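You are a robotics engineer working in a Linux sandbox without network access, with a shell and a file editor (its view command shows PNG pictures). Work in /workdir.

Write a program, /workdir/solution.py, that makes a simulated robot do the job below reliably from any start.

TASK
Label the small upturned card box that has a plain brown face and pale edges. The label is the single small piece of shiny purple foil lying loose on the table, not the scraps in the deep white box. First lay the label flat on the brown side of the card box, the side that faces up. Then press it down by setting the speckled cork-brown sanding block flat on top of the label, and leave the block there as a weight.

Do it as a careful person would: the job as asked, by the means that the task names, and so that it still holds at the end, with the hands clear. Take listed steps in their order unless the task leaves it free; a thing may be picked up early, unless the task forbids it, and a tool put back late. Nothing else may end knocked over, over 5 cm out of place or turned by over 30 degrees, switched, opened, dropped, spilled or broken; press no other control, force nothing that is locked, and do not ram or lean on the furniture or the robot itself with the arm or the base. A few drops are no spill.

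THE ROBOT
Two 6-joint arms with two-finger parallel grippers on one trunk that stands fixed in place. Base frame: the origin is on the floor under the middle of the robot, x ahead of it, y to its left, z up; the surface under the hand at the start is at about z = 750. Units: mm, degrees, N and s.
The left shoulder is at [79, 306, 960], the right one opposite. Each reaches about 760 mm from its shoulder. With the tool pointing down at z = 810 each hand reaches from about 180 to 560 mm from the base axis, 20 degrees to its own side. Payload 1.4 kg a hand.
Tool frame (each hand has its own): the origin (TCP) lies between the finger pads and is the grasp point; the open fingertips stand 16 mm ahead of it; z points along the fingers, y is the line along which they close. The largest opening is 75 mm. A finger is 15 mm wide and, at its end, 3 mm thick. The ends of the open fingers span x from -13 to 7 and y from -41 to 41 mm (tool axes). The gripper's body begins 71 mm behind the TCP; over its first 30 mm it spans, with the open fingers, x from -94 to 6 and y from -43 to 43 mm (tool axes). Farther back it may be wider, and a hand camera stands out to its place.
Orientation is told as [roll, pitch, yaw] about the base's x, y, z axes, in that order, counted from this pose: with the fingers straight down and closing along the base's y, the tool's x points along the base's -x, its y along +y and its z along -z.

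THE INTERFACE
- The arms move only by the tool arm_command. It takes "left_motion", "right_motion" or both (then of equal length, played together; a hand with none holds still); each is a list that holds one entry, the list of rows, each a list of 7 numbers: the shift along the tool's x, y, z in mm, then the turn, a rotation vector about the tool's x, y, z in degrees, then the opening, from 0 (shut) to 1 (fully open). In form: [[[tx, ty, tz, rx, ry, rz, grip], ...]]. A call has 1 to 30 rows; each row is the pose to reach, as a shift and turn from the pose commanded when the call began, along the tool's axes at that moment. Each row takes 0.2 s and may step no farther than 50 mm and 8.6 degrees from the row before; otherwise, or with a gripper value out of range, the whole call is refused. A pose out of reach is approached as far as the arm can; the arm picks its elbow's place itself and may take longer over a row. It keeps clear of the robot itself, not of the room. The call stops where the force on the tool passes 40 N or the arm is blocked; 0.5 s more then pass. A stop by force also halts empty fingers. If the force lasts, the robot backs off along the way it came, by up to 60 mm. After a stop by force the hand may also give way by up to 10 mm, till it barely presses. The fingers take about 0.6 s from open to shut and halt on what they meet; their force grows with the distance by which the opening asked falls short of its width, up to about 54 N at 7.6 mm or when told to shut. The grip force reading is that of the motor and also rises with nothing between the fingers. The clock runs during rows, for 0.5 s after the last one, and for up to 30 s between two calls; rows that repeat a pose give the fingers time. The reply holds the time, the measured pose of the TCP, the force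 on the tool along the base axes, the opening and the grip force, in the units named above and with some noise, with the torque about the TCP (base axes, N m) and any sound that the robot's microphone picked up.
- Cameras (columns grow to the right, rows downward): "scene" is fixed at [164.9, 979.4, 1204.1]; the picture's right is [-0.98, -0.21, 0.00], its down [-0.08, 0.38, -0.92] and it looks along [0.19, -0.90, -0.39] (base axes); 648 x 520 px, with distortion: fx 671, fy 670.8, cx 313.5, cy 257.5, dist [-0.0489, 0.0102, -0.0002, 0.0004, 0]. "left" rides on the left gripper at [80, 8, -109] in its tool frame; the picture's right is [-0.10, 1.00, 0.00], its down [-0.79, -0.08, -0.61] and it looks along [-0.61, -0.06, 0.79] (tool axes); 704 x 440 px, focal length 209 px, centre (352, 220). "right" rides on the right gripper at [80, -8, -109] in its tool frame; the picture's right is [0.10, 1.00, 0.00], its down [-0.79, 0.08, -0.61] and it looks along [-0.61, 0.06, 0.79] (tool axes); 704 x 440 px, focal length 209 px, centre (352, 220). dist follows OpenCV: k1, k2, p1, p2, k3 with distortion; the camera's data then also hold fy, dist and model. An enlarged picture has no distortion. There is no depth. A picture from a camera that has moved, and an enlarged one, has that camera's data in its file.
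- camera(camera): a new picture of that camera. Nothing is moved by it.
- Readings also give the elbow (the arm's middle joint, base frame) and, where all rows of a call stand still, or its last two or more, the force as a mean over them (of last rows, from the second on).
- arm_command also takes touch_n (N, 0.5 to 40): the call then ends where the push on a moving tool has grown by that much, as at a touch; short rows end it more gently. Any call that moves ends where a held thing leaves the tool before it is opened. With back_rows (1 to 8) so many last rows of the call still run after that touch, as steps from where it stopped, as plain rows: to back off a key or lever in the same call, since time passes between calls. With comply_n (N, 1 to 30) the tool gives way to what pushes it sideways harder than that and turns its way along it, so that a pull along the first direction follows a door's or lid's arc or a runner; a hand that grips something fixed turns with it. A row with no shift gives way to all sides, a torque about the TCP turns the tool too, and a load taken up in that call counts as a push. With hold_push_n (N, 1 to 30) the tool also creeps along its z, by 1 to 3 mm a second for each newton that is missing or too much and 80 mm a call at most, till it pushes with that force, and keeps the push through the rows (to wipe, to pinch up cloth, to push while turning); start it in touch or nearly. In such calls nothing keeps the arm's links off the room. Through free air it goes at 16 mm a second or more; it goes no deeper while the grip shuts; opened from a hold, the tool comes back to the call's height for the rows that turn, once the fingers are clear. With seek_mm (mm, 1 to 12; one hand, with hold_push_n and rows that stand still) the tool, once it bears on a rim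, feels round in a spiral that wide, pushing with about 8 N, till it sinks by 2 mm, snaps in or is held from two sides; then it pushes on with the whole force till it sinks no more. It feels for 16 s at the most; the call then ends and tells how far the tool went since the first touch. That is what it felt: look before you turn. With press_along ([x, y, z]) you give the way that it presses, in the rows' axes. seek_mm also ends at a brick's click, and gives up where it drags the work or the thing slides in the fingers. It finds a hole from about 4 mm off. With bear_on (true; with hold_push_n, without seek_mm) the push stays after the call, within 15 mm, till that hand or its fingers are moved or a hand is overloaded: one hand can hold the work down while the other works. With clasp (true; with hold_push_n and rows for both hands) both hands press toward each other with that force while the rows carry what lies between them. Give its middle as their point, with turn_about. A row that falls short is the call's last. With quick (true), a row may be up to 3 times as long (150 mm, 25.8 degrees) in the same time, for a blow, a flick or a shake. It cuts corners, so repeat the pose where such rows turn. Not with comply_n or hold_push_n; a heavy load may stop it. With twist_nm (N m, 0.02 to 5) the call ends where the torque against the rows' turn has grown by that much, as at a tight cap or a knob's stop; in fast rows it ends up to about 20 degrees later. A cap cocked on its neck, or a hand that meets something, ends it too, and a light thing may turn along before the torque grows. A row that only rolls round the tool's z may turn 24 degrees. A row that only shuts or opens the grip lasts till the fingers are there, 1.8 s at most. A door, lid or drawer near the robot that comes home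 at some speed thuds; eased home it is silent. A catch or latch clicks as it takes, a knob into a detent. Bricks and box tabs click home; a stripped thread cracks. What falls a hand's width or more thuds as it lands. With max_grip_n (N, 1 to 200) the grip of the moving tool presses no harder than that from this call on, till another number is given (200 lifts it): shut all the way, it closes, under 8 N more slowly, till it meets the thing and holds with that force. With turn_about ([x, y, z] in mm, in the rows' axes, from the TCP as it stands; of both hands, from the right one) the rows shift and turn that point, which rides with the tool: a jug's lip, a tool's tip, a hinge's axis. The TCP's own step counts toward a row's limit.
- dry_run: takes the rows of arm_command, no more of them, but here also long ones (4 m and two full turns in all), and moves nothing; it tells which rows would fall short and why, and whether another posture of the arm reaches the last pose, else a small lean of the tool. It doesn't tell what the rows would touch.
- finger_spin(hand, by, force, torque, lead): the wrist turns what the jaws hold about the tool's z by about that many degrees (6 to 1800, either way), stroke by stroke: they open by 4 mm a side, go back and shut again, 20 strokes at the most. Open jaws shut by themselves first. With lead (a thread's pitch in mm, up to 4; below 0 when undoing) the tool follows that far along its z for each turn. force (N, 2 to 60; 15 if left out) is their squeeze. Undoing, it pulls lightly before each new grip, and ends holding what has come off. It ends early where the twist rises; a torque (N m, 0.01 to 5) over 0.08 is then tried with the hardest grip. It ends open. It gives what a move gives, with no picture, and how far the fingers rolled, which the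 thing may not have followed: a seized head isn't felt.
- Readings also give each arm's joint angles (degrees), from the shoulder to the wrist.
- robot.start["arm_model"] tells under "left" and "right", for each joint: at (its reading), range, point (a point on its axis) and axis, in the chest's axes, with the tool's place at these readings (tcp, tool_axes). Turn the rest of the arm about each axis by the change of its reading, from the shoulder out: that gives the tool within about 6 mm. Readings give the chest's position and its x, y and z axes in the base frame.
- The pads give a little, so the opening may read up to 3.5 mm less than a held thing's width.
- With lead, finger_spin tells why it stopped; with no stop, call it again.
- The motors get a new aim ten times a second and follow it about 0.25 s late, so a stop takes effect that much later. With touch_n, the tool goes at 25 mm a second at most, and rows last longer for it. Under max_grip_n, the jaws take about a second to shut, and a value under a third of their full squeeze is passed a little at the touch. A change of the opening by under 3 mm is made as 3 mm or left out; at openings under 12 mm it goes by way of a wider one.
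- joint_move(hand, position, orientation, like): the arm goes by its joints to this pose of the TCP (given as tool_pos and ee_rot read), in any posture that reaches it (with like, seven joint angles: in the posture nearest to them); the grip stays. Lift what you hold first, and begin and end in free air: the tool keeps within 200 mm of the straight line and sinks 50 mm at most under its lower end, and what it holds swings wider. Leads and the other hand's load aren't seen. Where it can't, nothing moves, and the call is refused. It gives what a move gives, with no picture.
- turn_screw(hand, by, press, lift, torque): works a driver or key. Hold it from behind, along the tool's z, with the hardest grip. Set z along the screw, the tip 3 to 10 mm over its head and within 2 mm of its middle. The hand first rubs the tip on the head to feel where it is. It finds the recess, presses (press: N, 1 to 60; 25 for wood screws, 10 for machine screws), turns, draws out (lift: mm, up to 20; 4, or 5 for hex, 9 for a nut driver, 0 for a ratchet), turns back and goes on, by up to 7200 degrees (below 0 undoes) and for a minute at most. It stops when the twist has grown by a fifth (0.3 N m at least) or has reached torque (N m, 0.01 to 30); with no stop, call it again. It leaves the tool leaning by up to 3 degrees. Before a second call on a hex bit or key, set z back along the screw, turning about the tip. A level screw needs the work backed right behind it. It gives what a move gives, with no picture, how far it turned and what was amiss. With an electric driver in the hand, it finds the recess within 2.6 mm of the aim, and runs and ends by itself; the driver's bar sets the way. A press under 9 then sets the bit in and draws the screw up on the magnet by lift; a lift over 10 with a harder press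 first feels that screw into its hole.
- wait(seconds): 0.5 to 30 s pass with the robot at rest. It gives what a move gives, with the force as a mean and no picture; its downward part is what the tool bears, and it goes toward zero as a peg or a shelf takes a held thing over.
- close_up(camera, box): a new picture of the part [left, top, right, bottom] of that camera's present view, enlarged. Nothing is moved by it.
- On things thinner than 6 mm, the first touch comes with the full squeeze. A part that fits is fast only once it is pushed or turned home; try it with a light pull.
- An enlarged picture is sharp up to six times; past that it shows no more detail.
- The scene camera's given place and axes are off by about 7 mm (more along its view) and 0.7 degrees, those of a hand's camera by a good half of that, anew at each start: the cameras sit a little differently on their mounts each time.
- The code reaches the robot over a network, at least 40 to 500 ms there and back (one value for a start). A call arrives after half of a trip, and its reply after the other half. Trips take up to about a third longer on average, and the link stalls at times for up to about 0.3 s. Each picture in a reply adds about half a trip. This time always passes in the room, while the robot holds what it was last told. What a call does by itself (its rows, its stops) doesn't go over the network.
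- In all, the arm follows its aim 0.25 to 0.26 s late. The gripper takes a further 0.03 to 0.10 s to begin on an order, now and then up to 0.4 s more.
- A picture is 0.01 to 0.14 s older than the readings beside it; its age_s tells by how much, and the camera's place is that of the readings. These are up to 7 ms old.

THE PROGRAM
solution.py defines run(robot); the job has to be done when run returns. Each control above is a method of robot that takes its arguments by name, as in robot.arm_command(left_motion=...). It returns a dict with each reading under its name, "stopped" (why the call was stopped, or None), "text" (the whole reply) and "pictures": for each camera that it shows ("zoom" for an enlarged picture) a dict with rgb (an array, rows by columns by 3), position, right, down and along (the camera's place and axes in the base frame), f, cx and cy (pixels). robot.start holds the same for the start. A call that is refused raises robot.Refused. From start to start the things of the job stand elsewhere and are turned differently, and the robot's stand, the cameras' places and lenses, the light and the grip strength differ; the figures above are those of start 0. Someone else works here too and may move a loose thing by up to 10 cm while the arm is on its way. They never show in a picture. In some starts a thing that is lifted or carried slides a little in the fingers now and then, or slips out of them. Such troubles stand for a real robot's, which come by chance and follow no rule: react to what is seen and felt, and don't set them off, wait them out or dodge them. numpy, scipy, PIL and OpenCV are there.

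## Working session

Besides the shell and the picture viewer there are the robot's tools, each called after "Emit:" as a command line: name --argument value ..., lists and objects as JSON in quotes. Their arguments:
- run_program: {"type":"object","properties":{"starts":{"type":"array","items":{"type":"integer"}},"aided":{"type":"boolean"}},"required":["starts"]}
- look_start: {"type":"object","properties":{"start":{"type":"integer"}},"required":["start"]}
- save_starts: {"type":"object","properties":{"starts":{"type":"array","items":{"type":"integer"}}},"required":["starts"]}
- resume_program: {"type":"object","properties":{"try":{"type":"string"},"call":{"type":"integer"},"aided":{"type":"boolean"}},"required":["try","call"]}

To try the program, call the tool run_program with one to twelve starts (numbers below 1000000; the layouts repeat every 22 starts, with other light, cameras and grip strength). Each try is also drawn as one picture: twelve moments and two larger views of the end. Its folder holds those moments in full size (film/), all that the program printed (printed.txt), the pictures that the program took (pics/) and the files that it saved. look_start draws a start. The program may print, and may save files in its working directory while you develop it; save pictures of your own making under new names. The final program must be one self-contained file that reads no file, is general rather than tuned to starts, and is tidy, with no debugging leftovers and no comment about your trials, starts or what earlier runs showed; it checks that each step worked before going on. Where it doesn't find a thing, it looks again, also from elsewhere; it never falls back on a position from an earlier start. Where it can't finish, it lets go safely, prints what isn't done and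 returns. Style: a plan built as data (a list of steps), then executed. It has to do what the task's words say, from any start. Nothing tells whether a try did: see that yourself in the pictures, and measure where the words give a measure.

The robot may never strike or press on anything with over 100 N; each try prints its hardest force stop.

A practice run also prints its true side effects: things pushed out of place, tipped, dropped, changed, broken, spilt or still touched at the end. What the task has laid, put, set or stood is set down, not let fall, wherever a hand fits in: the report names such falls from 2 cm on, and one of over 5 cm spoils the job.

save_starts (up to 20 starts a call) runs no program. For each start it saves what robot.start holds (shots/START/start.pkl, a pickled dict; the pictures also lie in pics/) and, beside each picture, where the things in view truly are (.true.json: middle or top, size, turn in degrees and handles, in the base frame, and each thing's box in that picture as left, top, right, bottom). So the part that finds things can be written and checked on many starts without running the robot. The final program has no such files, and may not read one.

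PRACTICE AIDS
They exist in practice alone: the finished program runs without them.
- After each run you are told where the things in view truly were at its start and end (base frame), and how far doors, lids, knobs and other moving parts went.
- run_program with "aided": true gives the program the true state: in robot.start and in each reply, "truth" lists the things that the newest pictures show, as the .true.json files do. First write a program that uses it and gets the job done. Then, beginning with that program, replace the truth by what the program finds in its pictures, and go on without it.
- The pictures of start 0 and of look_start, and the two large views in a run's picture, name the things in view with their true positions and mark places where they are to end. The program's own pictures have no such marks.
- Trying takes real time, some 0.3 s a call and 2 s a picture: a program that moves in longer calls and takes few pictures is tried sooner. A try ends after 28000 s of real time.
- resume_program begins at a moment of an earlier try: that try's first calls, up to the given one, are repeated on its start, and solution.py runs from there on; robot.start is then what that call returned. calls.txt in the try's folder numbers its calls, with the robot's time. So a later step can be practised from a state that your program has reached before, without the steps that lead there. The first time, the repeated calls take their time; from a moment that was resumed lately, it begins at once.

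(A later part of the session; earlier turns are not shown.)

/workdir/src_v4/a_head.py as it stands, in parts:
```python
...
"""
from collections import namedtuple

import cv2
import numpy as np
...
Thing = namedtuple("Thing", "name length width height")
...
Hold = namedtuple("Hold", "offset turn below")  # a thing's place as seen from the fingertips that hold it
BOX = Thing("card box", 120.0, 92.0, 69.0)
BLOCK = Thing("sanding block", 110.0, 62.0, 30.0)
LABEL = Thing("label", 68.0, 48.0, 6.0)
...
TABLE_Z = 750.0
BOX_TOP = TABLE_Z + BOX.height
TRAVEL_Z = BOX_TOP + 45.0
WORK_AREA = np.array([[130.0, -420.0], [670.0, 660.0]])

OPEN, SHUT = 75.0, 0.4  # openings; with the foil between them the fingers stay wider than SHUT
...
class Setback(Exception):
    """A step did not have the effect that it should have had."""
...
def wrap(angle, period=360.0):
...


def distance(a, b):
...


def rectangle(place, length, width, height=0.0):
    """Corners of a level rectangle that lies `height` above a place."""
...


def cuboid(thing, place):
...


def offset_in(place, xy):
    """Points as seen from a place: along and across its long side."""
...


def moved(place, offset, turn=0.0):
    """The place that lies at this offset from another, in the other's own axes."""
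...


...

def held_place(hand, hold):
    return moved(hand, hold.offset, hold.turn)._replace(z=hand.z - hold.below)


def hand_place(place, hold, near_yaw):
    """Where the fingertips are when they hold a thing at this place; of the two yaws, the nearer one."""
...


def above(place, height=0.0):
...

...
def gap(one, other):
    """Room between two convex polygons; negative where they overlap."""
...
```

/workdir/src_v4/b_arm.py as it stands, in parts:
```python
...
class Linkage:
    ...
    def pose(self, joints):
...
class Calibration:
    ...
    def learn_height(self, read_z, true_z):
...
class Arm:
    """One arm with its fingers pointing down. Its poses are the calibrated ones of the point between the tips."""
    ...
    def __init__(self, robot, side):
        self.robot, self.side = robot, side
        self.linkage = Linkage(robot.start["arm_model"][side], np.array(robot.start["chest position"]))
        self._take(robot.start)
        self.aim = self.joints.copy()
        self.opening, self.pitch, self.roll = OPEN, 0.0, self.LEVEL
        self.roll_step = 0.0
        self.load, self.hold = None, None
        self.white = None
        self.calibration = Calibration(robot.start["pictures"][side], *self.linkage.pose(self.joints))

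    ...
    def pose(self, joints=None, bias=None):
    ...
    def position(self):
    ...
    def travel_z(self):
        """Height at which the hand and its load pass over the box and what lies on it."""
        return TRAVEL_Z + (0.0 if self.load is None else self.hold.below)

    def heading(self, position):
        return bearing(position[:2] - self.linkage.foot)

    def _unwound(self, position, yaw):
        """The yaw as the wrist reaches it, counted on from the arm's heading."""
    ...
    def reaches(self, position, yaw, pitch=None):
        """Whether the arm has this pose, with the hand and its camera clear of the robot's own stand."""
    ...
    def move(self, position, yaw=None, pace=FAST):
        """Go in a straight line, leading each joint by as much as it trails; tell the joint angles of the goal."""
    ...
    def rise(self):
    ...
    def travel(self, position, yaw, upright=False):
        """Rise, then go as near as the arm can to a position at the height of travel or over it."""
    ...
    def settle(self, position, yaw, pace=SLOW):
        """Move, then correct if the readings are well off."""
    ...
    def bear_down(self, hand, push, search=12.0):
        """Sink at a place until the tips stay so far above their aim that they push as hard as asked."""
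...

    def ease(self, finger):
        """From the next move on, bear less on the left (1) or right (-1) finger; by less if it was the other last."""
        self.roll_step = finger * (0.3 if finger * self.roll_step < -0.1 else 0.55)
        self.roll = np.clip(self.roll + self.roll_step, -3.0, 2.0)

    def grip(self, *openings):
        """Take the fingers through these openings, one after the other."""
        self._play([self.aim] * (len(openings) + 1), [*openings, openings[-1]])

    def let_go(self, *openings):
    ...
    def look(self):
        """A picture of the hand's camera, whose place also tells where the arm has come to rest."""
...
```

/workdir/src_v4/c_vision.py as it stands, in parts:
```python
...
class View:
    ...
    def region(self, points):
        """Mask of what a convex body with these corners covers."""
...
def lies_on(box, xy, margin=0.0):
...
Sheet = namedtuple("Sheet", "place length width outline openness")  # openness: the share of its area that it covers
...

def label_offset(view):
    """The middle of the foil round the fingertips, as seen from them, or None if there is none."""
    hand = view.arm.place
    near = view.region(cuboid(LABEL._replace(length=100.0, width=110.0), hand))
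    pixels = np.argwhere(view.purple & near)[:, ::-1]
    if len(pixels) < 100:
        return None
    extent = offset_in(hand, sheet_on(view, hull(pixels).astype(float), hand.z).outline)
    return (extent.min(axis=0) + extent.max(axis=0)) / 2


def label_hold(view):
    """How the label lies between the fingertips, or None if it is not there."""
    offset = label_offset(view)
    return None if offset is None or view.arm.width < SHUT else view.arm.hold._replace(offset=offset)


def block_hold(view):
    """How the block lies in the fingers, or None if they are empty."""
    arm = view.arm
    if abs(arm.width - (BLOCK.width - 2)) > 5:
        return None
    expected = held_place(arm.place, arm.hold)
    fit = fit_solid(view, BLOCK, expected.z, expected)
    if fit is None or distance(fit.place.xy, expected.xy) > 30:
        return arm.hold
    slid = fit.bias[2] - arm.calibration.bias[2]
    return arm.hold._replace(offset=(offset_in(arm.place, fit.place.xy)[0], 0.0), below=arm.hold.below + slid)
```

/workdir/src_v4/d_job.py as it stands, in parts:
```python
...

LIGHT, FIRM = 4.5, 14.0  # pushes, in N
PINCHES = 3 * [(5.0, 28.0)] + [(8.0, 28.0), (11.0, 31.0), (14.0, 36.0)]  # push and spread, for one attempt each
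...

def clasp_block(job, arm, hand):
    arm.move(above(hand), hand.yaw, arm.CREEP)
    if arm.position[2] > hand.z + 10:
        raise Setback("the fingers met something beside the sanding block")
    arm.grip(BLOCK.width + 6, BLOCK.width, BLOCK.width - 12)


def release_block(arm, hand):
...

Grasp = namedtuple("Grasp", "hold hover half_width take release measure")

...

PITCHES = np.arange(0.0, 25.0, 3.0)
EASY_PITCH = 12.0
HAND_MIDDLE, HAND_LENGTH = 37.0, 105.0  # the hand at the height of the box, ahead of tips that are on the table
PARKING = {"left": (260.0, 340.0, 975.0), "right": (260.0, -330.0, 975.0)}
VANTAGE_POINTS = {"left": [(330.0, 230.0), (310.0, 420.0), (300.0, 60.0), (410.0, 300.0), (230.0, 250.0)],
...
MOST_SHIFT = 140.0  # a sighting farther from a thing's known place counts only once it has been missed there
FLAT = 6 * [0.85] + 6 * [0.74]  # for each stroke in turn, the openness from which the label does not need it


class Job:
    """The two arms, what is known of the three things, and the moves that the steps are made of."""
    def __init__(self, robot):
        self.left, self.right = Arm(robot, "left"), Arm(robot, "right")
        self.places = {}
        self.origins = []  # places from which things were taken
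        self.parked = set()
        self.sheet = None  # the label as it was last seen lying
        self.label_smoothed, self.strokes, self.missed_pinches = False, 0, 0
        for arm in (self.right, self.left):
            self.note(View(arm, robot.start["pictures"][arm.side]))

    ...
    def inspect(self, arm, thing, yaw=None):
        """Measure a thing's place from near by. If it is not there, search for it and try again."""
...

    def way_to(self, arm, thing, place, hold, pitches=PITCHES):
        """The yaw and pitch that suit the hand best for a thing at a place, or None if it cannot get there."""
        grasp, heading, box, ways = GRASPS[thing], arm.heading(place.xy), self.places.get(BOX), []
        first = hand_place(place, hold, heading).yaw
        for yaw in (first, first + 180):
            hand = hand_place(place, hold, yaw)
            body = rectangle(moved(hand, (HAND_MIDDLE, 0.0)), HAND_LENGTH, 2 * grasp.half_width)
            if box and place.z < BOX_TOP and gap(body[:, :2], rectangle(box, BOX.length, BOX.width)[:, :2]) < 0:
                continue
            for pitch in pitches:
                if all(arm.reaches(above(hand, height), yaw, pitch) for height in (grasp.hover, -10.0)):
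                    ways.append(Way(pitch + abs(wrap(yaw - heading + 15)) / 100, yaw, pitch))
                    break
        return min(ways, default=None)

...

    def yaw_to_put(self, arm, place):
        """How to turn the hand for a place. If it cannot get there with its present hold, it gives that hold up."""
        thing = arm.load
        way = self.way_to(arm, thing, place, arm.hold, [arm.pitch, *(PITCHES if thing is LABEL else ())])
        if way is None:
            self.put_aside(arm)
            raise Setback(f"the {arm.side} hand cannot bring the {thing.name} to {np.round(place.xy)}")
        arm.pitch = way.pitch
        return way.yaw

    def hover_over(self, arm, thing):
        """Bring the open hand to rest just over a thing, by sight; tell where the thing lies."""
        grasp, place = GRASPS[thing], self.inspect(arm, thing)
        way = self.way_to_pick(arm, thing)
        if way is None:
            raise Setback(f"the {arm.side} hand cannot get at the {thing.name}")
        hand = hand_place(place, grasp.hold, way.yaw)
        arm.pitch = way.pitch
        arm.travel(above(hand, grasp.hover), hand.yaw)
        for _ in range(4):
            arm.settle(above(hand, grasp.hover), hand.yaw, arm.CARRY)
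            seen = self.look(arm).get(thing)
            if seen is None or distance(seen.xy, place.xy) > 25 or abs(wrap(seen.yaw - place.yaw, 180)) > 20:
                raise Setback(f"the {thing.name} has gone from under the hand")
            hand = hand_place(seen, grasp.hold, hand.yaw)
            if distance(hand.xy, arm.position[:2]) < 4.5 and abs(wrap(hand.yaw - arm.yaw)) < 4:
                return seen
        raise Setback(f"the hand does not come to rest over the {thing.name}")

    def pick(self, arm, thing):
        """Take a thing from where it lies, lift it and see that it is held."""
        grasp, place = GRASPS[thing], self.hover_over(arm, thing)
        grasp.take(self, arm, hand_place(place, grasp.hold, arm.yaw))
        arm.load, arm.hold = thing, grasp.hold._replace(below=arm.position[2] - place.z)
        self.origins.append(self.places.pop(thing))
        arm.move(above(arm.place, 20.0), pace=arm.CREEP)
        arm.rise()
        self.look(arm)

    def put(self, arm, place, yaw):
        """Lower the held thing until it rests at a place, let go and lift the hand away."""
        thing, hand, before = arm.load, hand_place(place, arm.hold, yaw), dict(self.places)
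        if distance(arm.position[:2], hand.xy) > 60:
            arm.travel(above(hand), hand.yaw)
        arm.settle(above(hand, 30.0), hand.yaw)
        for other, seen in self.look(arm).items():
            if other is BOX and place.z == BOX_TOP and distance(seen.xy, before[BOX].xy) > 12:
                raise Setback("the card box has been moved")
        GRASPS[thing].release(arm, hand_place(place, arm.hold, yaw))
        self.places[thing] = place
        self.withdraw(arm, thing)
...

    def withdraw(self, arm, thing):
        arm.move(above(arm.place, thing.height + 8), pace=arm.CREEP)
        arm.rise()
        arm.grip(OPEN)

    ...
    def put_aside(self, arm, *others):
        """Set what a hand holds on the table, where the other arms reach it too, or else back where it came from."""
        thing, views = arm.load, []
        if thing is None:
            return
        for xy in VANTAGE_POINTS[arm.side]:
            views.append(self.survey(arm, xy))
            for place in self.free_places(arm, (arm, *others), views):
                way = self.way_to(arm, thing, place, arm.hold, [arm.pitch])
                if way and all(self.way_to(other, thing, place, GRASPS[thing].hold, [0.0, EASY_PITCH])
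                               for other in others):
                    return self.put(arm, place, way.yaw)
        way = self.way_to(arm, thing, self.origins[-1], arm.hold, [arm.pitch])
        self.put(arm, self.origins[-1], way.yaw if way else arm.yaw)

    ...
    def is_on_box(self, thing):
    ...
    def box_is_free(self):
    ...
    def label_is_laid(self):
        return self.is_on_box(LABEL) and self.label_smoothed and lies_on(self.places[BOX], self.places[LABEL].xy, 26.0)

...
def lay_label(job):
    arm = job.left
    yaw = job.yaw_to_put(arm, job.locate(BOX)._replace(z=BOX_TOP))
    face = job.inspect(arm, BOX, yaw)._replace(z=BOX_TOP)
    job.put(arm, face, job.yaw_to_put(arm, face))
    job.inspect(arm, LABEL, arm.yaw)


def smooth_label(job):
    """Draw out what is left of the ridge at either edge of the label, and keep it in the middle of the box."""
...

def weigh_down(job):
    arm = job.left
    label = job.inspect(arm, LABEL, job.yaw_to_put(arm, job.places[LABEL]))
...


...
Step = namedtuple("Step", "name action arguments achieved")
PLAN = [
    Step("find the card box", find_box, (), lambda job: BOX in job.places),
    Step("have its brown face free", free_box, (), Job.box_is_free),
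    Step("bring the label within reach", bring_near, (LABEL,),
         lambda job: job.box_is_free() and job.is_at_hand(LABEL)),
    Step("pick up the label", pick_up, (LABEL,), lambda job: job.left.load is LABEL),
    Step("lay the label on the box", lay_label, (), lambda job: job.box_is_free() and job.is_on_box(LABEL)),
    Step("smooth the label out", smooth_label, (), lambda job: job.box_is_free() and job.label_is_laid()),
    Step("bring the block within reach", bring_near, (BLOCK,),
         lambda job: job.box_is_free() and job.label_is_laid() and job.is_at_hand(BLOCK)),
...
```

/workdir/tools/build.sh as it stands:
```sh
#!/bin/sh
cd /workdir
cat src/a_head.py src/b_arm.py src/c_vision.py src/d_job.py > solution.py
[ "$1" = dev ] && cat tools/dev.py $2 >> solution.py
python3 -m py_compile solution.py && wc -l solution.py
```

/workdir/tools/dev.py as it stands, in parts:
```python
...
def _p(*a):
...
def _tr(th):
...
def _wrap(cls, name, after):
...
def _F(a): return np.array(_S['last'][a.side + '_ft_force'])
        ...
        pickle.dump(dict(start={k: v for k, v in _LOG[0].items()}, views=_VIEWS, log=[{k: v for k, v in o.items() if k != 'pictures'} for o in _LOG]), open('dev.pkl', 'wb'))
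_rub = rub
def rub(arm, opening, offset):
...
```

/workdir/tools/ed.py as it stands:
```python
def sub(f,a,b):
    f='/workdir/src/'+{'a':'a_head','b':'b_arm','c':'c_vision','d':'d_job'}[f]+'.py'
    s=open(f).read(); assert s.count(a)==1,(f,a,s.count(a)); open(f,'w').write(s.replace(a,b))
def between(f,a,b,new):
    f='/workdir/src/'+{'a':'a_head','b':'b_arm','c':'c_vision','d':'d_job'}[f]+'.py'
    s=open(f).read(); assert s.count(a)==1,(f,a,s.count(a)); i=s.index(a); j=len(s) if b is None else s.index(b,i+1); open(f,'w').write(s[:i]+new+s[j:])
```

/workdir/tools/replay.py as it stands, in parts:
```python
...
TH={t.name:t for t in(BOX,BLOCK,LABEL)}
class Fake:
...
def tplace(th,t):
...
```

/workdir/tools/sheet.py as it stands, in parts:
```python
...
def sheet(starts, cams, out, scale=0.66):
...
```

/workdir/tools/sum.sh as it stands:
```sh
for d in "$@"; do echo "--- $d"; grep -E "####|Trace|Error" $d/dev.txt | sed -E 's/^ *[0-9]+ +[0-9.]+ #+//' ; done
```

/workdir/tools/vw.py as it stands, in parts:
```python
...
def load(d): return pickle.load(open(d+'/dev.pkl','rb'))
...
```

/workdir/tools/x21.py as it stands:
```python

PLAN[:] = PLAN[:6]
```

```bash
cd /workdir && PYTHONPATH=tools python3 - <<'E'
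from ed import *
# ---- head
sub('a', '''TRAVEL_Z = BOX_TOP + 45.0
''', '''TRAVEL_Z = BOX_TOP + 45.0
DROOP = 32.0  # how much higher the hand goes when the label hangs from it
''')
sub('a', '''def held_place(hand, hold):''', '''def hold_of(hand, place):
    return Hold(offset_in(hand, place.xy), place.yaw - hand.yaw, hand.z - place.z)


def held_place(hand, hold):''')
# ---- arm
sub('b', '''        self.roll_step = 0.0
''', '')
between('b', '    def ease(self, finger):', '    def grip(self', '')
sub('b', '''        """Height at which the hand and its load pass over the box and what lies on it."""
        return TRAVEL_Z + (0.0 if self.load is None else self.hold.below)
''', '''        """Height at which the hand and its load pass over the box and what lies on it."""
        return TRAVEL_Z + self.droop + (0.0 if self.load is None else self.hold.below)

    @property
    def droop(self):
        return DROOP if self.load is LABEL else 0.0
''')
# ---- vision
between('c', 'def label_offset(view):', 'def block_hold(view):', '''def label_hold(view):
    """How the label hangs from the fingertips, or None if there is no foil at them."""
    near = view.region(cuboid(Thing("fingertips", 24.0, 30.0, -10.0), view.arm.place))
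    return view.arm.hold if (view.purple & near).sum() > 40 else None


''')
# ---- handling
between('d', 'LIGHT, FIRM = ', 'def clasp_block', '''SPREAD = 26.0  # opening with which the fingers come down, one on the label and one beyond its corner
CORNER = np.array([3.0, 3.0])  # where that corner is then: ahead of the tips' middle, and toward the outer finger
PINCHES = [(5.0, 0.8), (7.0, 1.8), (7.0, 0.0), (10.0, 1.0)]  # push in N and roll onto the inner finger, tried in turn
CORNER_HOLDS = [Hold((CORNER[0] - 7.0 * side * hand, (CORNER[1] - 41.0) * side), 45.0 * hand, 1.0)
                for side in (1, -1) for hand in (1, -1)]


def corner_offset(sheet, hand):
    """How far the label's nearest corner lies from where it should be for a pinch by this hand."""
    outward = -np.sign(offset_in(hand, sheet.place.xy)[1])
    outline = offset_in(hand, sheet.outline)
    return outline[np.argmax(outward * outline[:, 1])] - CORNER * [1, outward]


def pinch_label(job, arm, hand):
    """One fingertip draws a corner of the foil against the other. Only that corner is creased; tell the hold."""
    push, roll = PINCHES[job.missed_pinches % len(PINCHES)]
    hand = moved(hand, corner_offset(job.sheet, hand))
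    hold = hold_of(hand, job.sheet.place)
    inward = np.sign(hold.offset[1])
    job.missed_pinches, job.label_draped = job.missed_pinches + 1, False
    arm.roll = arm.LEVEL - inward * roll
    arm.grip(SPREAD)
    arm.move(above(hand, 14.0), hand.yaw, arm.SLOW)
    arm.bear_down(hand, push)
    arm.calibration.learn_height(arm.linkage.pose(arm.joints)[0][2], hand.z)
    arm.grip(*np.linspace(SPREAD, 0.0, 6)[1:])
    arm.roll = arm.LEVEL
    return hold._replace(offset=hold.offset - [0.0, inward * 8.0])


def drape_label(arm, hand):
    """Come down aslant, so that the hanging foil trails behind the fingers and is drawn out flat."""
    arm.move(above(moved(hand, arm.hold.offset), 30.0 + DROOP), hand.yaw, arm.SLOW)
    arm.move(above(hand, 8.0), hand.yaw, arm.SLOW)
    arm.bear_down(hand, 4.5)
    arm.let_go(6.0, 12.0)


''')
sub('d', '''    arm.grip(BLOCK.width + 6, BLOCK.width, BLOCK.width - 12)
''', '''    arm.grip(BLOCK.width + 6, BLOCK.width, BLOCK.width - 12)
    return GRASPS[BLOCK].holds[0]._replace(below=arm.position[2] - job.places[BLOCK].z)
''')
between('d', 'Grasp = namedtuple', 'PITCHES = ', '''Grasp = namedtuple("Grasp", "holds hover half_width take release measure")

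GRASPS = {
    LABEL: Grasp(CORNER_HOLDS, 36.0, 52.0, pinch_label, drape_label, label_hold),
    BLOCK: Grasp([Hold((4.0, 0.0), 0.0, 10.0)], 34.0, 74.0, clasp_block, release_block, block_hold),
}
Way = namedtuple("Way", "cost yaw pitch hold")

''')
sub('d', '''HAND_MIDDLE, HAND_LENGTH = 37.0, 105.0  # the hand at the height of the box, ahead of tips that are on the table
''', '')
sub('d', '''FLAT = 6 * [0.85] + 6 * [0.74]  # for each stroke in turn, the openness from which the label does not need it
''', '''FLAT = 0.7  # least openness of a label that lies flat
''')
sub('d', 'self.label_smoothed, self.strokes, self.missed_pinches = False, 0, 0', 'self.label_draped, self.missed_pinches = False, 0')
between('d', '    def way_to(self', '    def yaw_to_put', '''    def room_for(self, hand, thing):
        """The least gap between a hand that is down at a thing and the other things; it widens toward its body."""
        gaps = [100.0]
        for other in {BOX, BLOCK} & set(self.places) - {thing}:
            height = self.places[other].z + other.height - hand.z
            if height > 0:
                body = rectangle(moved(hand, (0.55 * height, 0.0)), 30 + 1.1 * height, 2 * GRASPS[thing].half_width)
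                gaps.append(gap(body[:, :2], rectangle(self.places[other], other.length, other.width)[:, :2]))
        return min(gaps)

    def ways_to(self, arm, thing, place, holds, pitches=PITCHES):
        """The holds and yaws with which the hand gets to a thing at a place, each with the least pitch."""
        heading, heights = arm.heading(place.xy), (GRASPS[thing].hover, -10.0)
        for hold, turn in product(holds, (0.0, 180.0)):
            hand = hand_place(place, hold, place.yaw - hold.turn + turn)
            room = self.room_for(hand, thing)
            if room < 0 or place.z == BOX_TOP and not lies_on(self.places[BOX], hand.xy, 8.0):
                continue
            for pitch in pitches:
                if all(arm.reaches(above(hand, height), hand.yaw, pitch) for height in heights):
                    cost = pitch + abs(wrap(hand.yaw - heading + 15)) / 100 + max(0.0, 20 - room) / 10
                    yield Way(cost, hand.yaw, pitch, hold)
                    break

    def way_to(self, arm, thing, place, holds, pitches=PITCHES):
        return min(self.ways_to(arm, thing, place, holds, pitches), key=lambda way: way.cost, default=None)

    def way_to_pick(self, arm, thing):
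        """The best way to take a thing from where it lies, or None."""
        place, holds = self.places[thing], GRASPS[thing].holds
        if thing is LABEL:  # a corner that is whole is better than one that has been folded in
            def cost(way):
                fault = np.linalg.norm(corner_offset(self.sheet, hand_place(self.sheet.place, way.hold, way.yaw)))
                return way.cost + max(0.0, fault - 4)
            return min(self.ways_to(arm, thing, place, holds), key=cost, default=None)
        # the block stays level only if the hand keeps its pitch, so that has to do for the way to the label too
        onward = arm is self.left and self.is_on_box(LABEL) and self.way_to(arm, thing, self.places[LABEL], holds)
        return self.way_to(arm, thing, place, holds, PITCHES[PITCHES >= (onward.pitch if onward else 0)])

''')
sub('a', 'from collections import namedtuple\n', 'from collections import namedtuple\nfrom itertools import product\n')
sub('d', 'way = self.way_to(arm, thing, place, arm.hold, [arm.pitch, *', 'way = self.way_to(arm, thing, place, [arm.hold], [arm.pitch, *')
between('d', '    def hover_over(self', '    def withdraw(self', '''    def hover_over(self, arm, thing):
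        """Bring the open hand to rest just over a thing, by sight; tell where it is to take the thing."""
        height, place = GRASPS[thing].hover, self.inspect(arm, thing)
        way = self.way_to_pick(arm, thing)
        if way is None:
            raise Setback(f"the {arm.side} hand cannot get at the {thing.name}")
        hand = hand_place(place, way.hold, way.yaw)
        arm.pitch = way.pitch
        arm.travel(above(hand, height), hand.yaw)
        for _ in range(4):
            arm.settle(above(hand, height), hand.yaw, arm.CARRY)
            seen = self.look(arm).get(thing)
            if seen is None or distance(seen.xy, place.xy) > 25 or abs(wrap(seen.yaw - place.yaw, 180)) > 20:
                raise Setback(f"the {thing.name} has gone from under the hand")
            hand = hand_place(seen, way.hold, hand.yaw)
            if distance(hand.xy, arm.position[:2]) < 4.5 + 3 * (thing is LABEL) and abs(wrap(hand.yaw - arm.yaw)) < 4 + 3 * (thing is LABEL):
                return hand
        raise Setback(f"the hand does not come to rest over the {thing.name}")

    def pick(self, arm, thing):
        """Take a thing from where it lies, lift it and see that it is held."""
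        arm.hold, arm.load = GRASPS[thing].take(self, arm, self.hover_over(arm, thing)), thing
        self.origins.append(self.places.pop(thing))
        arm.move(above(arm.place, 20.0), pace=arm.CREEP)
        arm.rise()
        self.look(arm)

    def put(self, arm, place, yaw):
        """Lower the held thing until it rests at a place, let go and lift the hand away."""
        thing, hand, before = arm.load, hand_place(place, arm.hold, yaw), dict(self.places)
        if distance(arm.position[:2], hand.xy) > 60:
            arm.travel(above(hand), hand.yaw)
        arm.settle(above(hand, 30.0 + arm.droop), hand.yaw)
        for other, seen in self.look(arm).items():
            if other is BOX and place.z == BOX_TOP and distance(seen.xy, before[BOX].xy) > 12:
                raise Setback("the card box has been moved")
        GRASPS[thing].release(arm, hand_place(place, arm.hold, yaw))
        self.places[thing] = place
        self.withdraw(arm, thing)

''')
sub('d', '''                way = self.way_to(arm, thing, place, arm.hold, [arm.pitch])
                if way and all(self.way_to(other, thing, place, GRASPS[thing].hold, [0.0, EASY_PITCH])''', '''                way = self.way_to(arm, thing, place, [arm.hold], [arm.pitch])
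                if way and all(self.way_to(other, thing, place, GRASPS[thing].holds, [0.0, EASY_PITCH])''')
sub('d', 'way = self.way_to(arm, thing, self.origins[-1], arm.hold, [arm.pitch])', 'way = self.way_to(arm, thing, self.origins[-1], [arm.hold], [arm.pitch])')
sub('d', 'self.is_on_box(LABEL) and self.label_smoothed and', 'self.is_on_box(LABEL) and self.label_draped and')
between('d', '''    job.inspect(arm, LABEL, arm.yaw)


def smooth_label''', 'def weigh_down', '''    job.label_draped = True
    job.inspect(arm, LABEL)


''')
sub('d', '''    Step("lay the label on the box", lay_label, (), lambda job: job.box_is_free() and job.is_on_box(LABEL)),
    Step("smooth the label out", smooth_label, (), lambda job: job.box_is_free() and job.label_is_laid()),
''', '''    Step("lay the label on the box", lay_label, (), lambda job: job.box_is_free() and job.label_is_laid()),
''')
s=open('tools/dev.py').read()
i=s.index('_rub = rub')
s=s[:i]+'''_bd = Arm.bear_down
def _bear(a, hand, push, search=12.0):
    _bd(a, hand, push, search)
    t = _S['truth'].get(LABEL)
    if t and a.opening > 5:
        C = np.array(t['own_corners']); k = np.linalg.norm(C[:, :2] - a.position[:2], axis=1).argmin(); out = -np.sign(offset_in(a.place, t['centre'][:2])[1])
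        _p('#### DOWN c%d' % k, offset_in(a.place, C[k, :2]) * [1, out], 'h%.0f out%d roll%.1f push%.0f F%.0f p%d rel%.0f' % (C[k, 2] - hand.z + 1, out, a.roll, push, _F(a)[2], a.pitch, wrap(a.yaw - a.heading(a.position))))
Arm.bear_down = _bear
_wrap(Arm, 'grip', lambda r, a, *o: o[-1] == 0 and _p('#### SHUT w%.1f' % a.width, _tr(LABEL)))
'''
open('tools/dev.py','w').write(s)
open('tools/x21.py','w').write('\nPLAN[:] = PLAN[:5]\n')
E
sh tools/build.sh dev tools/x21.py; ls shots | tr '\n' ' '; cat tools/replay.py | head -40
```

```text
1318 solution.py
0 1 10 11 12 13 14 15 16 17 18 19 2 20 21 3 4 5 6 7 8 9 import sys,pickle,copy,time
exec(''.join(open(f'/workdir/src/{n}.py').read() for n in('a_head','b_arm','c_vision','d_job')))
np.set_printoptions(precision=1,suppress=True,linewidth=200,sign=' ')
TH={t.name:t for t in(BOX,BLOCK,LABEL)}
class Fake:
    def __init__(s,start): s.start=start
def views(d,ns=None):
    D=pickle.load(open(d+'/dev.pkl','rb')); A={h:Arm(Fake(D['start']),h) for h in('left','right')}
    for v in D['views']:
        if ns and v['n'] not in ns: continue
        a=A[v['side']]; a.joints=v['joints']; a.width=v['width']; a.pitch=v['pitch']; a.white=v['white']
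        a.load=TH.get(v['load']); a.hold=v['hold'] and Hold(*v['hold']); a.calibration.__dict__.update(copy.deepcopy(v['cal'])); a.calibration.sightings={}
        view=View(a,v['pic']); view.rec=v; view.places={TH[k]:Place(*p) for k,p in v['places'].items()}
        view.truth={TH[k]:t for k,t in v['truth'].items()}
        yield view
def tplace(th,t):
    if th is LABEL:
        c=np.array(t['own_corners']); return Place(np.array(t['centre'][:2]),bearing((c[2]-c[1]+c[3]-c[0])[:2]),t['centre'][2]-4)
    return Place(np.array(t['centre'][:2]),t['yaw']+(90 if th is BOX else 0),t['foot_top_z'][0])
```

```bash
cd /workdir && cat > tools/ways.py <<'E'
exec(open('/workdir/tools/replay.py').read())
import glob,json
for s in range(22):
    st=pickle.load(open(f'/workdir/shots/{s}/start.pkl','rb')); job=Job(Fake(st)); T={}
    for f in glob.glob(f'/workdir/shots/{s}/**/*.true.json',recursive=True):
        d=json.load(open(f)); d=d if isinstance(d,list) else d.get('things',d)
        for t in d:
            k={'offcut of foil':LABEL,'upturned card box':BOX,'sanding block':BLOCK}.get(t['name'])
            if k and t['centre'][2]<900: T[k]=t
    if len(T)<3: print(s,'missing',set(TH.values())-set(T)); continue
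    job.places={k:tplace(k,t) for k,t in T.items()}; L=job.places[LABEL]=job.places[LABEL]._replace(z=TABLE_Z)
    job.sheet=Sheet(L,68,48,rectangle(L,68,48)[:,:2],1); C=np.array(T[LABEL]['own_corners'])[:,:2]; out=[]
    for w in sorted(job.ways_to(job.left,LABEL,L,CORNER_HOLDS),key=lambda w:w.cost):
        h=hand_place(L,w.hold,w.yaw); lay=job.way_to(job.left,LABEL,job.places[BOX]._replace(z=BOX_TOP),[w.hold])
        out.append('c%d p%d r%.0f rel%.0f/%s'%(np.linalg.norm(C-h.xy,axis=1).argmin(),w.pitch,job.room_for(h,LABEL),wrap(w.yaw-job.left.heading(h.xy)),lay and int(lay.pitch)))
    print(s,' | '.join(out))
E
python3 tools/ways.py
```

```text
0 c3 p0 r92 rel-6/0 | c1 p0 r16 rel10/0 | c2 p0 r70 rel-90/0 | c0 p0 r56 rel-87/0 | c0 p0 r81 rel94/0 | c2 p0 r92 rel91/0
1 c0 p0 r39 rel-52/0 | c3 p0 r41 rel30/0 | c1 p0 r8 rel39/0
2 c3 p0 r32 rel0/0 | c1 p0 r87 rel13/0 | c2 p0 r64 rel-86/0 | c0 p0 r100 rel-82/0 | c0 p0 r36 rel99/0 | c2 p0 r27 rel95/0
3 c3 p0 r89 rel5/0 | c1 p0 r54 rel15/0 | c2 p0 r73 rel-82/0 | c0 p0 r99 rel-78/0 | c0 p0 r99 rel103/0 | c2 p0 r85 rel99/0
4 c3 p0 r26 rel25/0 | c2 p0 r29 rel117/0 | c2 p0 r4 rel-64/0
5 c3 p0 r29 rel30/0 | c1 p0 r14 rel41/None
6 c1 p0 r61 rel25/0 | c2 p0 r56 rel-73/0 | c0 p0 r59 rel-68/0 | c3 p0 r8 rel14/0 | c2 p0 r5 rel108/0
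7 c1 p0 r23 rel10/0 | c2 p0 r20 rel-90/0
8 
9 c1 p0 r43 rel10/0 | c2 p0 r20 rel-90/0 | c0 p0 r66 rel-87/0 | c3 p0 r11 rel-6/0 | c0 p0 r11 rel94/0 | c2 p0 r6 rel91/0
10 c3 p0 r16 rel-6/0 | c0 p0 r25 rel94/0 | c2 p0 r16 rel-90/0 | c0 p0 r11 rel-87/0 | c2 p0 r12 rel91/0
11 c3 p0 r63 rel14/0 | c2 p0 r33 rel-73/0 | c0 p0 r54 rel-68/0 | c0 p0 r55 rel113/0 | c2 p0 r59 rel108/0 | c1 p0 r8 rel25/0
12 c2 p0 r27 rel-64/0 | c1 p0 r61 rel37/0 | c3 p0 r8 rel24/0 | c2 p0 r4 rel117/0
13 c3 p0 r63 rel24/0 | c1 p0 r27 rel37/0 | c2 p0 r18 rel-64/0 | c2 p0 r42 rel117/0
14 c2 p0 r37 rel-85/0 | c0 p0 r22 rel-82/0 | c1 p0 r10 rel13/0
15 c3 p0 r72 rel0/0 | c1 p0 r66 rel13/0 | c2 p0 r57 rel-85/0 | c0 p0 r95 rel-82/0 | c0 p0 r82 rel99/0 | c2 p0 r68 rel95/0
16 c3 p0 r58 rel14/0 | c1 p0 r62 rel25/0 | c2 p0 r100 rel-73/0 | c0 p0 r100 rel-68/0 | c0 p0 r68 rel113/0 | c2 p0 r54 rel108/0
17 c2 p0 r82 rel-64/0 | c3 p0 r85 rel24/0 | c1 p0 r35 rel37/0 | c2 p0 r81 rel117/0
18 c3 p0 r63 rel-6/0 | c1 p0 r35 rel10/0 | c0 p0 r75 rel-87/0 | c2 p0 r18 rel-90/0 | c0 p0 r89 rel94/0 | c2 p0 r42 rel91/0
19 c3 p0 r100 rel0/0 | c1 p0 r63 rel13/0 | c2 p0 r100 rel-85/0 | c0 p0 r100 rel-82/0 | c0 p0 r100 rel99/0 | c2 p0 r100 rel95/0
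20 c3 p0 r58 rel-26/0 | c0 p0 r20 rel70/0 | c2 p0 r54 rel73/0 | c2 p0 r55 rel-109/0 | c0 p0 r47 rel-111/0 | c1 p0 r6 rel-11/0
21 c3 p0 r73 rel0/0 | c1 p0 r19 rel13/0 | c2 p0 r48 rel-85/0 | c0 p0 r42 rel-82/0 | c0 p0 r64 rel99/0 | c2 p0 r74 rel95/0
```

```bash
cd /workdir && PYTHONPATH=tools python3 - <<'E'
from ed import *
sub('d', '''            height = self.places[other].z + other.height - hand.z
            if height > 0:
                body = rectangle(moved(hand, (0.55 * height, 0.0)), 30 + 1.1 * height, 2 * GRASPS[thing].half_width)
''', '''            flare = 1.1 * (self.places[other].z + other.height - hand.z)
            if flare > 0:
                body = rectangle(moved(hand, (flare / 2, 0.0)), 30 + flare, GRASPS[thing].opening + 8 + flare)
''')
sub('d', '"holds hover half_width take', '"holds hover opening take')
sub('d', 'CORNER_HOLDS, 36.0, 52.0,', 'CORNER_HOLDS, 36.0, SPREAD,')
sub('d', '34.0, 74.0, clasp', '34.0, OPEN, clasp')
E
python3 tools/ways.py | sed -n '2p;5,9p;11p;15p'; python3 tools/vw.py runs/044_start52 6 4
```

```text
1 c0 p0 r52 rel-52/0 | c3 p0 r55 rel30/0 | c2 p0 r11 rel-59/0 | c1 p0 r9 rel39/0
4 c2 p0 r20 rel-64/0 | c3 p0 r45 rel25/0 | c2 p0 r33 rel117/0
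5 c3 p0 r46 rel30/0 | c1 p0 r14 rel41/None | c2 p0 r0 rel-59/0
6 c1 p0 r63 rel25/0 | c2 p0 r55 rel-73/0 | c0 p0 r58 rel-68/0 | c3 p0 r8 rel14/0 | c2 p0 r2 rel108/0
7 c1 p0 r21 rel10/0 | c2 p0 r18 rel-90/0
8 c0 p0 r0 rel-93/0
10 c0 p0 r22 rel-87/0 | c3 p0 r13 rel-6/0 | c0 p0 r25 rel94/0 | c2 p0 r17 rel-90/0 | c2 p0 r12 rel91/0
14 c1 p0 r29 rel13/0 | c2 p0 r36 rel-85/0 | c0 p0 r21 rel-82/0
```

View /workdir/view/a.png

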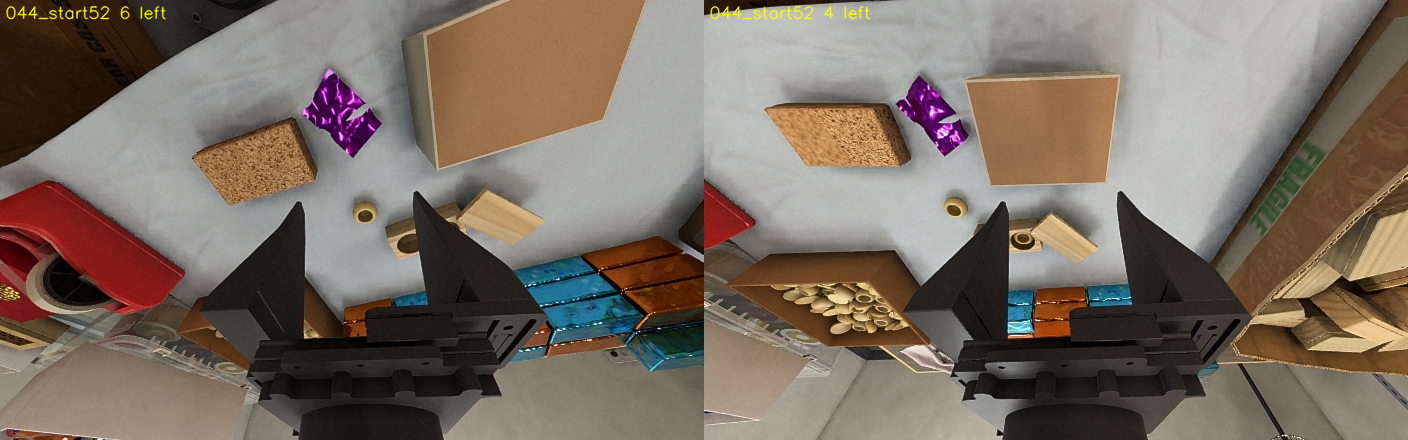

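```bash
cd /workdir && python3 - <<'E'
import pickle,cv2,numpy as np
exec(open('tools/replay.py').read())
out=[]
for s in (0,5,9):
    st=pickle.load(open(f'shots/{s}/start.pkl','rb')); p=st['pictures']['scene']; a=Arm(Fake(st),'left'); tip,ax=a.pose()
    def px(P):
        d=P-p['position']; z=d@p['along']; return np.array([p['cx']+p['f']*(d@p['right'])/z,p['cy']+p['f']*(d@p['down'])/z])
    c=px(tip); x0,y0=int(c[0])-130,max(0,int(c[1])-150); im=np.ascontiguousarray(p['rgb'][y0:y0+190,x0:x0+200,::-1]); im=(255*(im/255.)**0.55).astype(np.uint8); im=cv2.resize(im,None,fx=2.5,fy=2.5,interpolation=cv2.INTER_CUBIC)
    for h in (0,30,68):
        for x in (-11,17+0.85*h):
            q=(px(tip-ax[:,0]*x-ax[:,2]*h+ax[:,1]*(37.5+3))-[x0,y0])*2.5; cv2.circle(im,tuple(int(v) for v in q),3,(0,0,255),-1)
    out.append(im)
cv2.imwrite('view/a.png',np.hstack(out))
E
```

```text
(no output)
```

View /workdir/view/a.png

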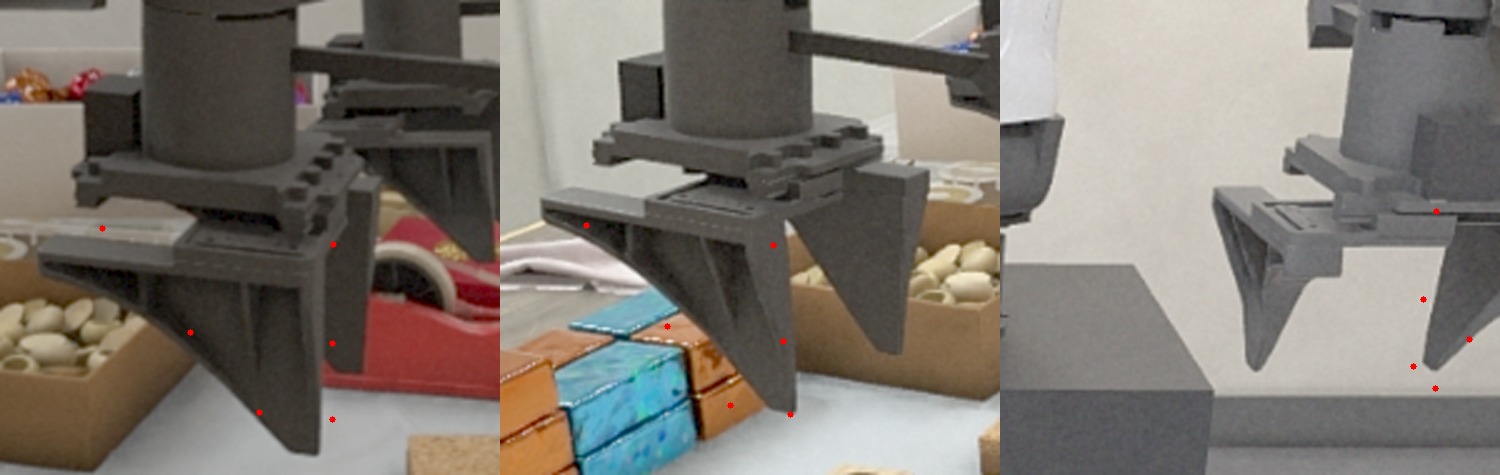

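```bash
cd /workdir && PYTHONPATH=tools python3 - <<'E'
from ed import *
sub('d', '''            flare = 1.1 * (self.places[other].z + other.height - hand.z)
            if flare > 0:
                body = rectangle(moved(hand, (flare / 2, 0.0)), 30 + flare, GRASPS[thing].opening + 8 + flare)
''', '''            height = self.places[other].z + other.height - hand.z
            if height > 0:
                length, width = 20 + 1.15 * height, GRASPS[thing].opening + 12 + 0.85 * height
                body = rectangle(moved(hand, (length / 2 - 10, 0.0)), length, width)
''')
sub('d', 'CORNER = np.array([3.0, 3.0])', 'CORNER = np.array([1.0, 3.0])')
E
python3 tools/ways.py | sed -n '2p;5,9p;11p;15p'; sh tools/build.sh dev tools/x21.py
cat > tools/s2.sh <<'E'
sh /workdir/tools/sum.sh "$@" | sed -E 's/ ft\[.*//; s/ sand\[.*//; s/foil//; s/Setback//' | grep -vE "withdrawn" | cut -c1-140
E
```

```text
1 c0 p0 r55 rel-52/0 | c3 p0 r57 rel30/0 | c2 p0 r13 rel-59/0 | c1 p0 r11 rel39/0
4 c2 p0 r22 rel-63/0 | c3 p0 r46 rel25/0 | c2 p0 r37 rel117/0
5 c3 p0 r48 rel30/0 | c1 p0 r16 rel41/None | c2 p0 r2 rel-58/0
6 c1 p0 r70 rel25/0 | c2 p0 r63 rel-73/0 | c0 p0 r66 rel-67/0 | c3 p0 r15 rel14/0 | c2 p0 r9 rel107/0
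7 c1 p0 r30 rel10/0 | c2 p0 r28 rel-90/0 | c0 p0 r4 rel-87/0
8 c0 p0 r2 rel-93/0
10 c3 p0 r20 rel-6/0 | c0 p0 r24 rel-87/0 | c2 p0 r18 rel-90/0 | c0 p0 r25 rel94/0 | c2 p0 r12 rel90/0
14 c1 p0 r31 rel13/0 | c2 p0 r45 rel-85/0 | c0 p0 r30 rel-81/0
1319 solution.py
```

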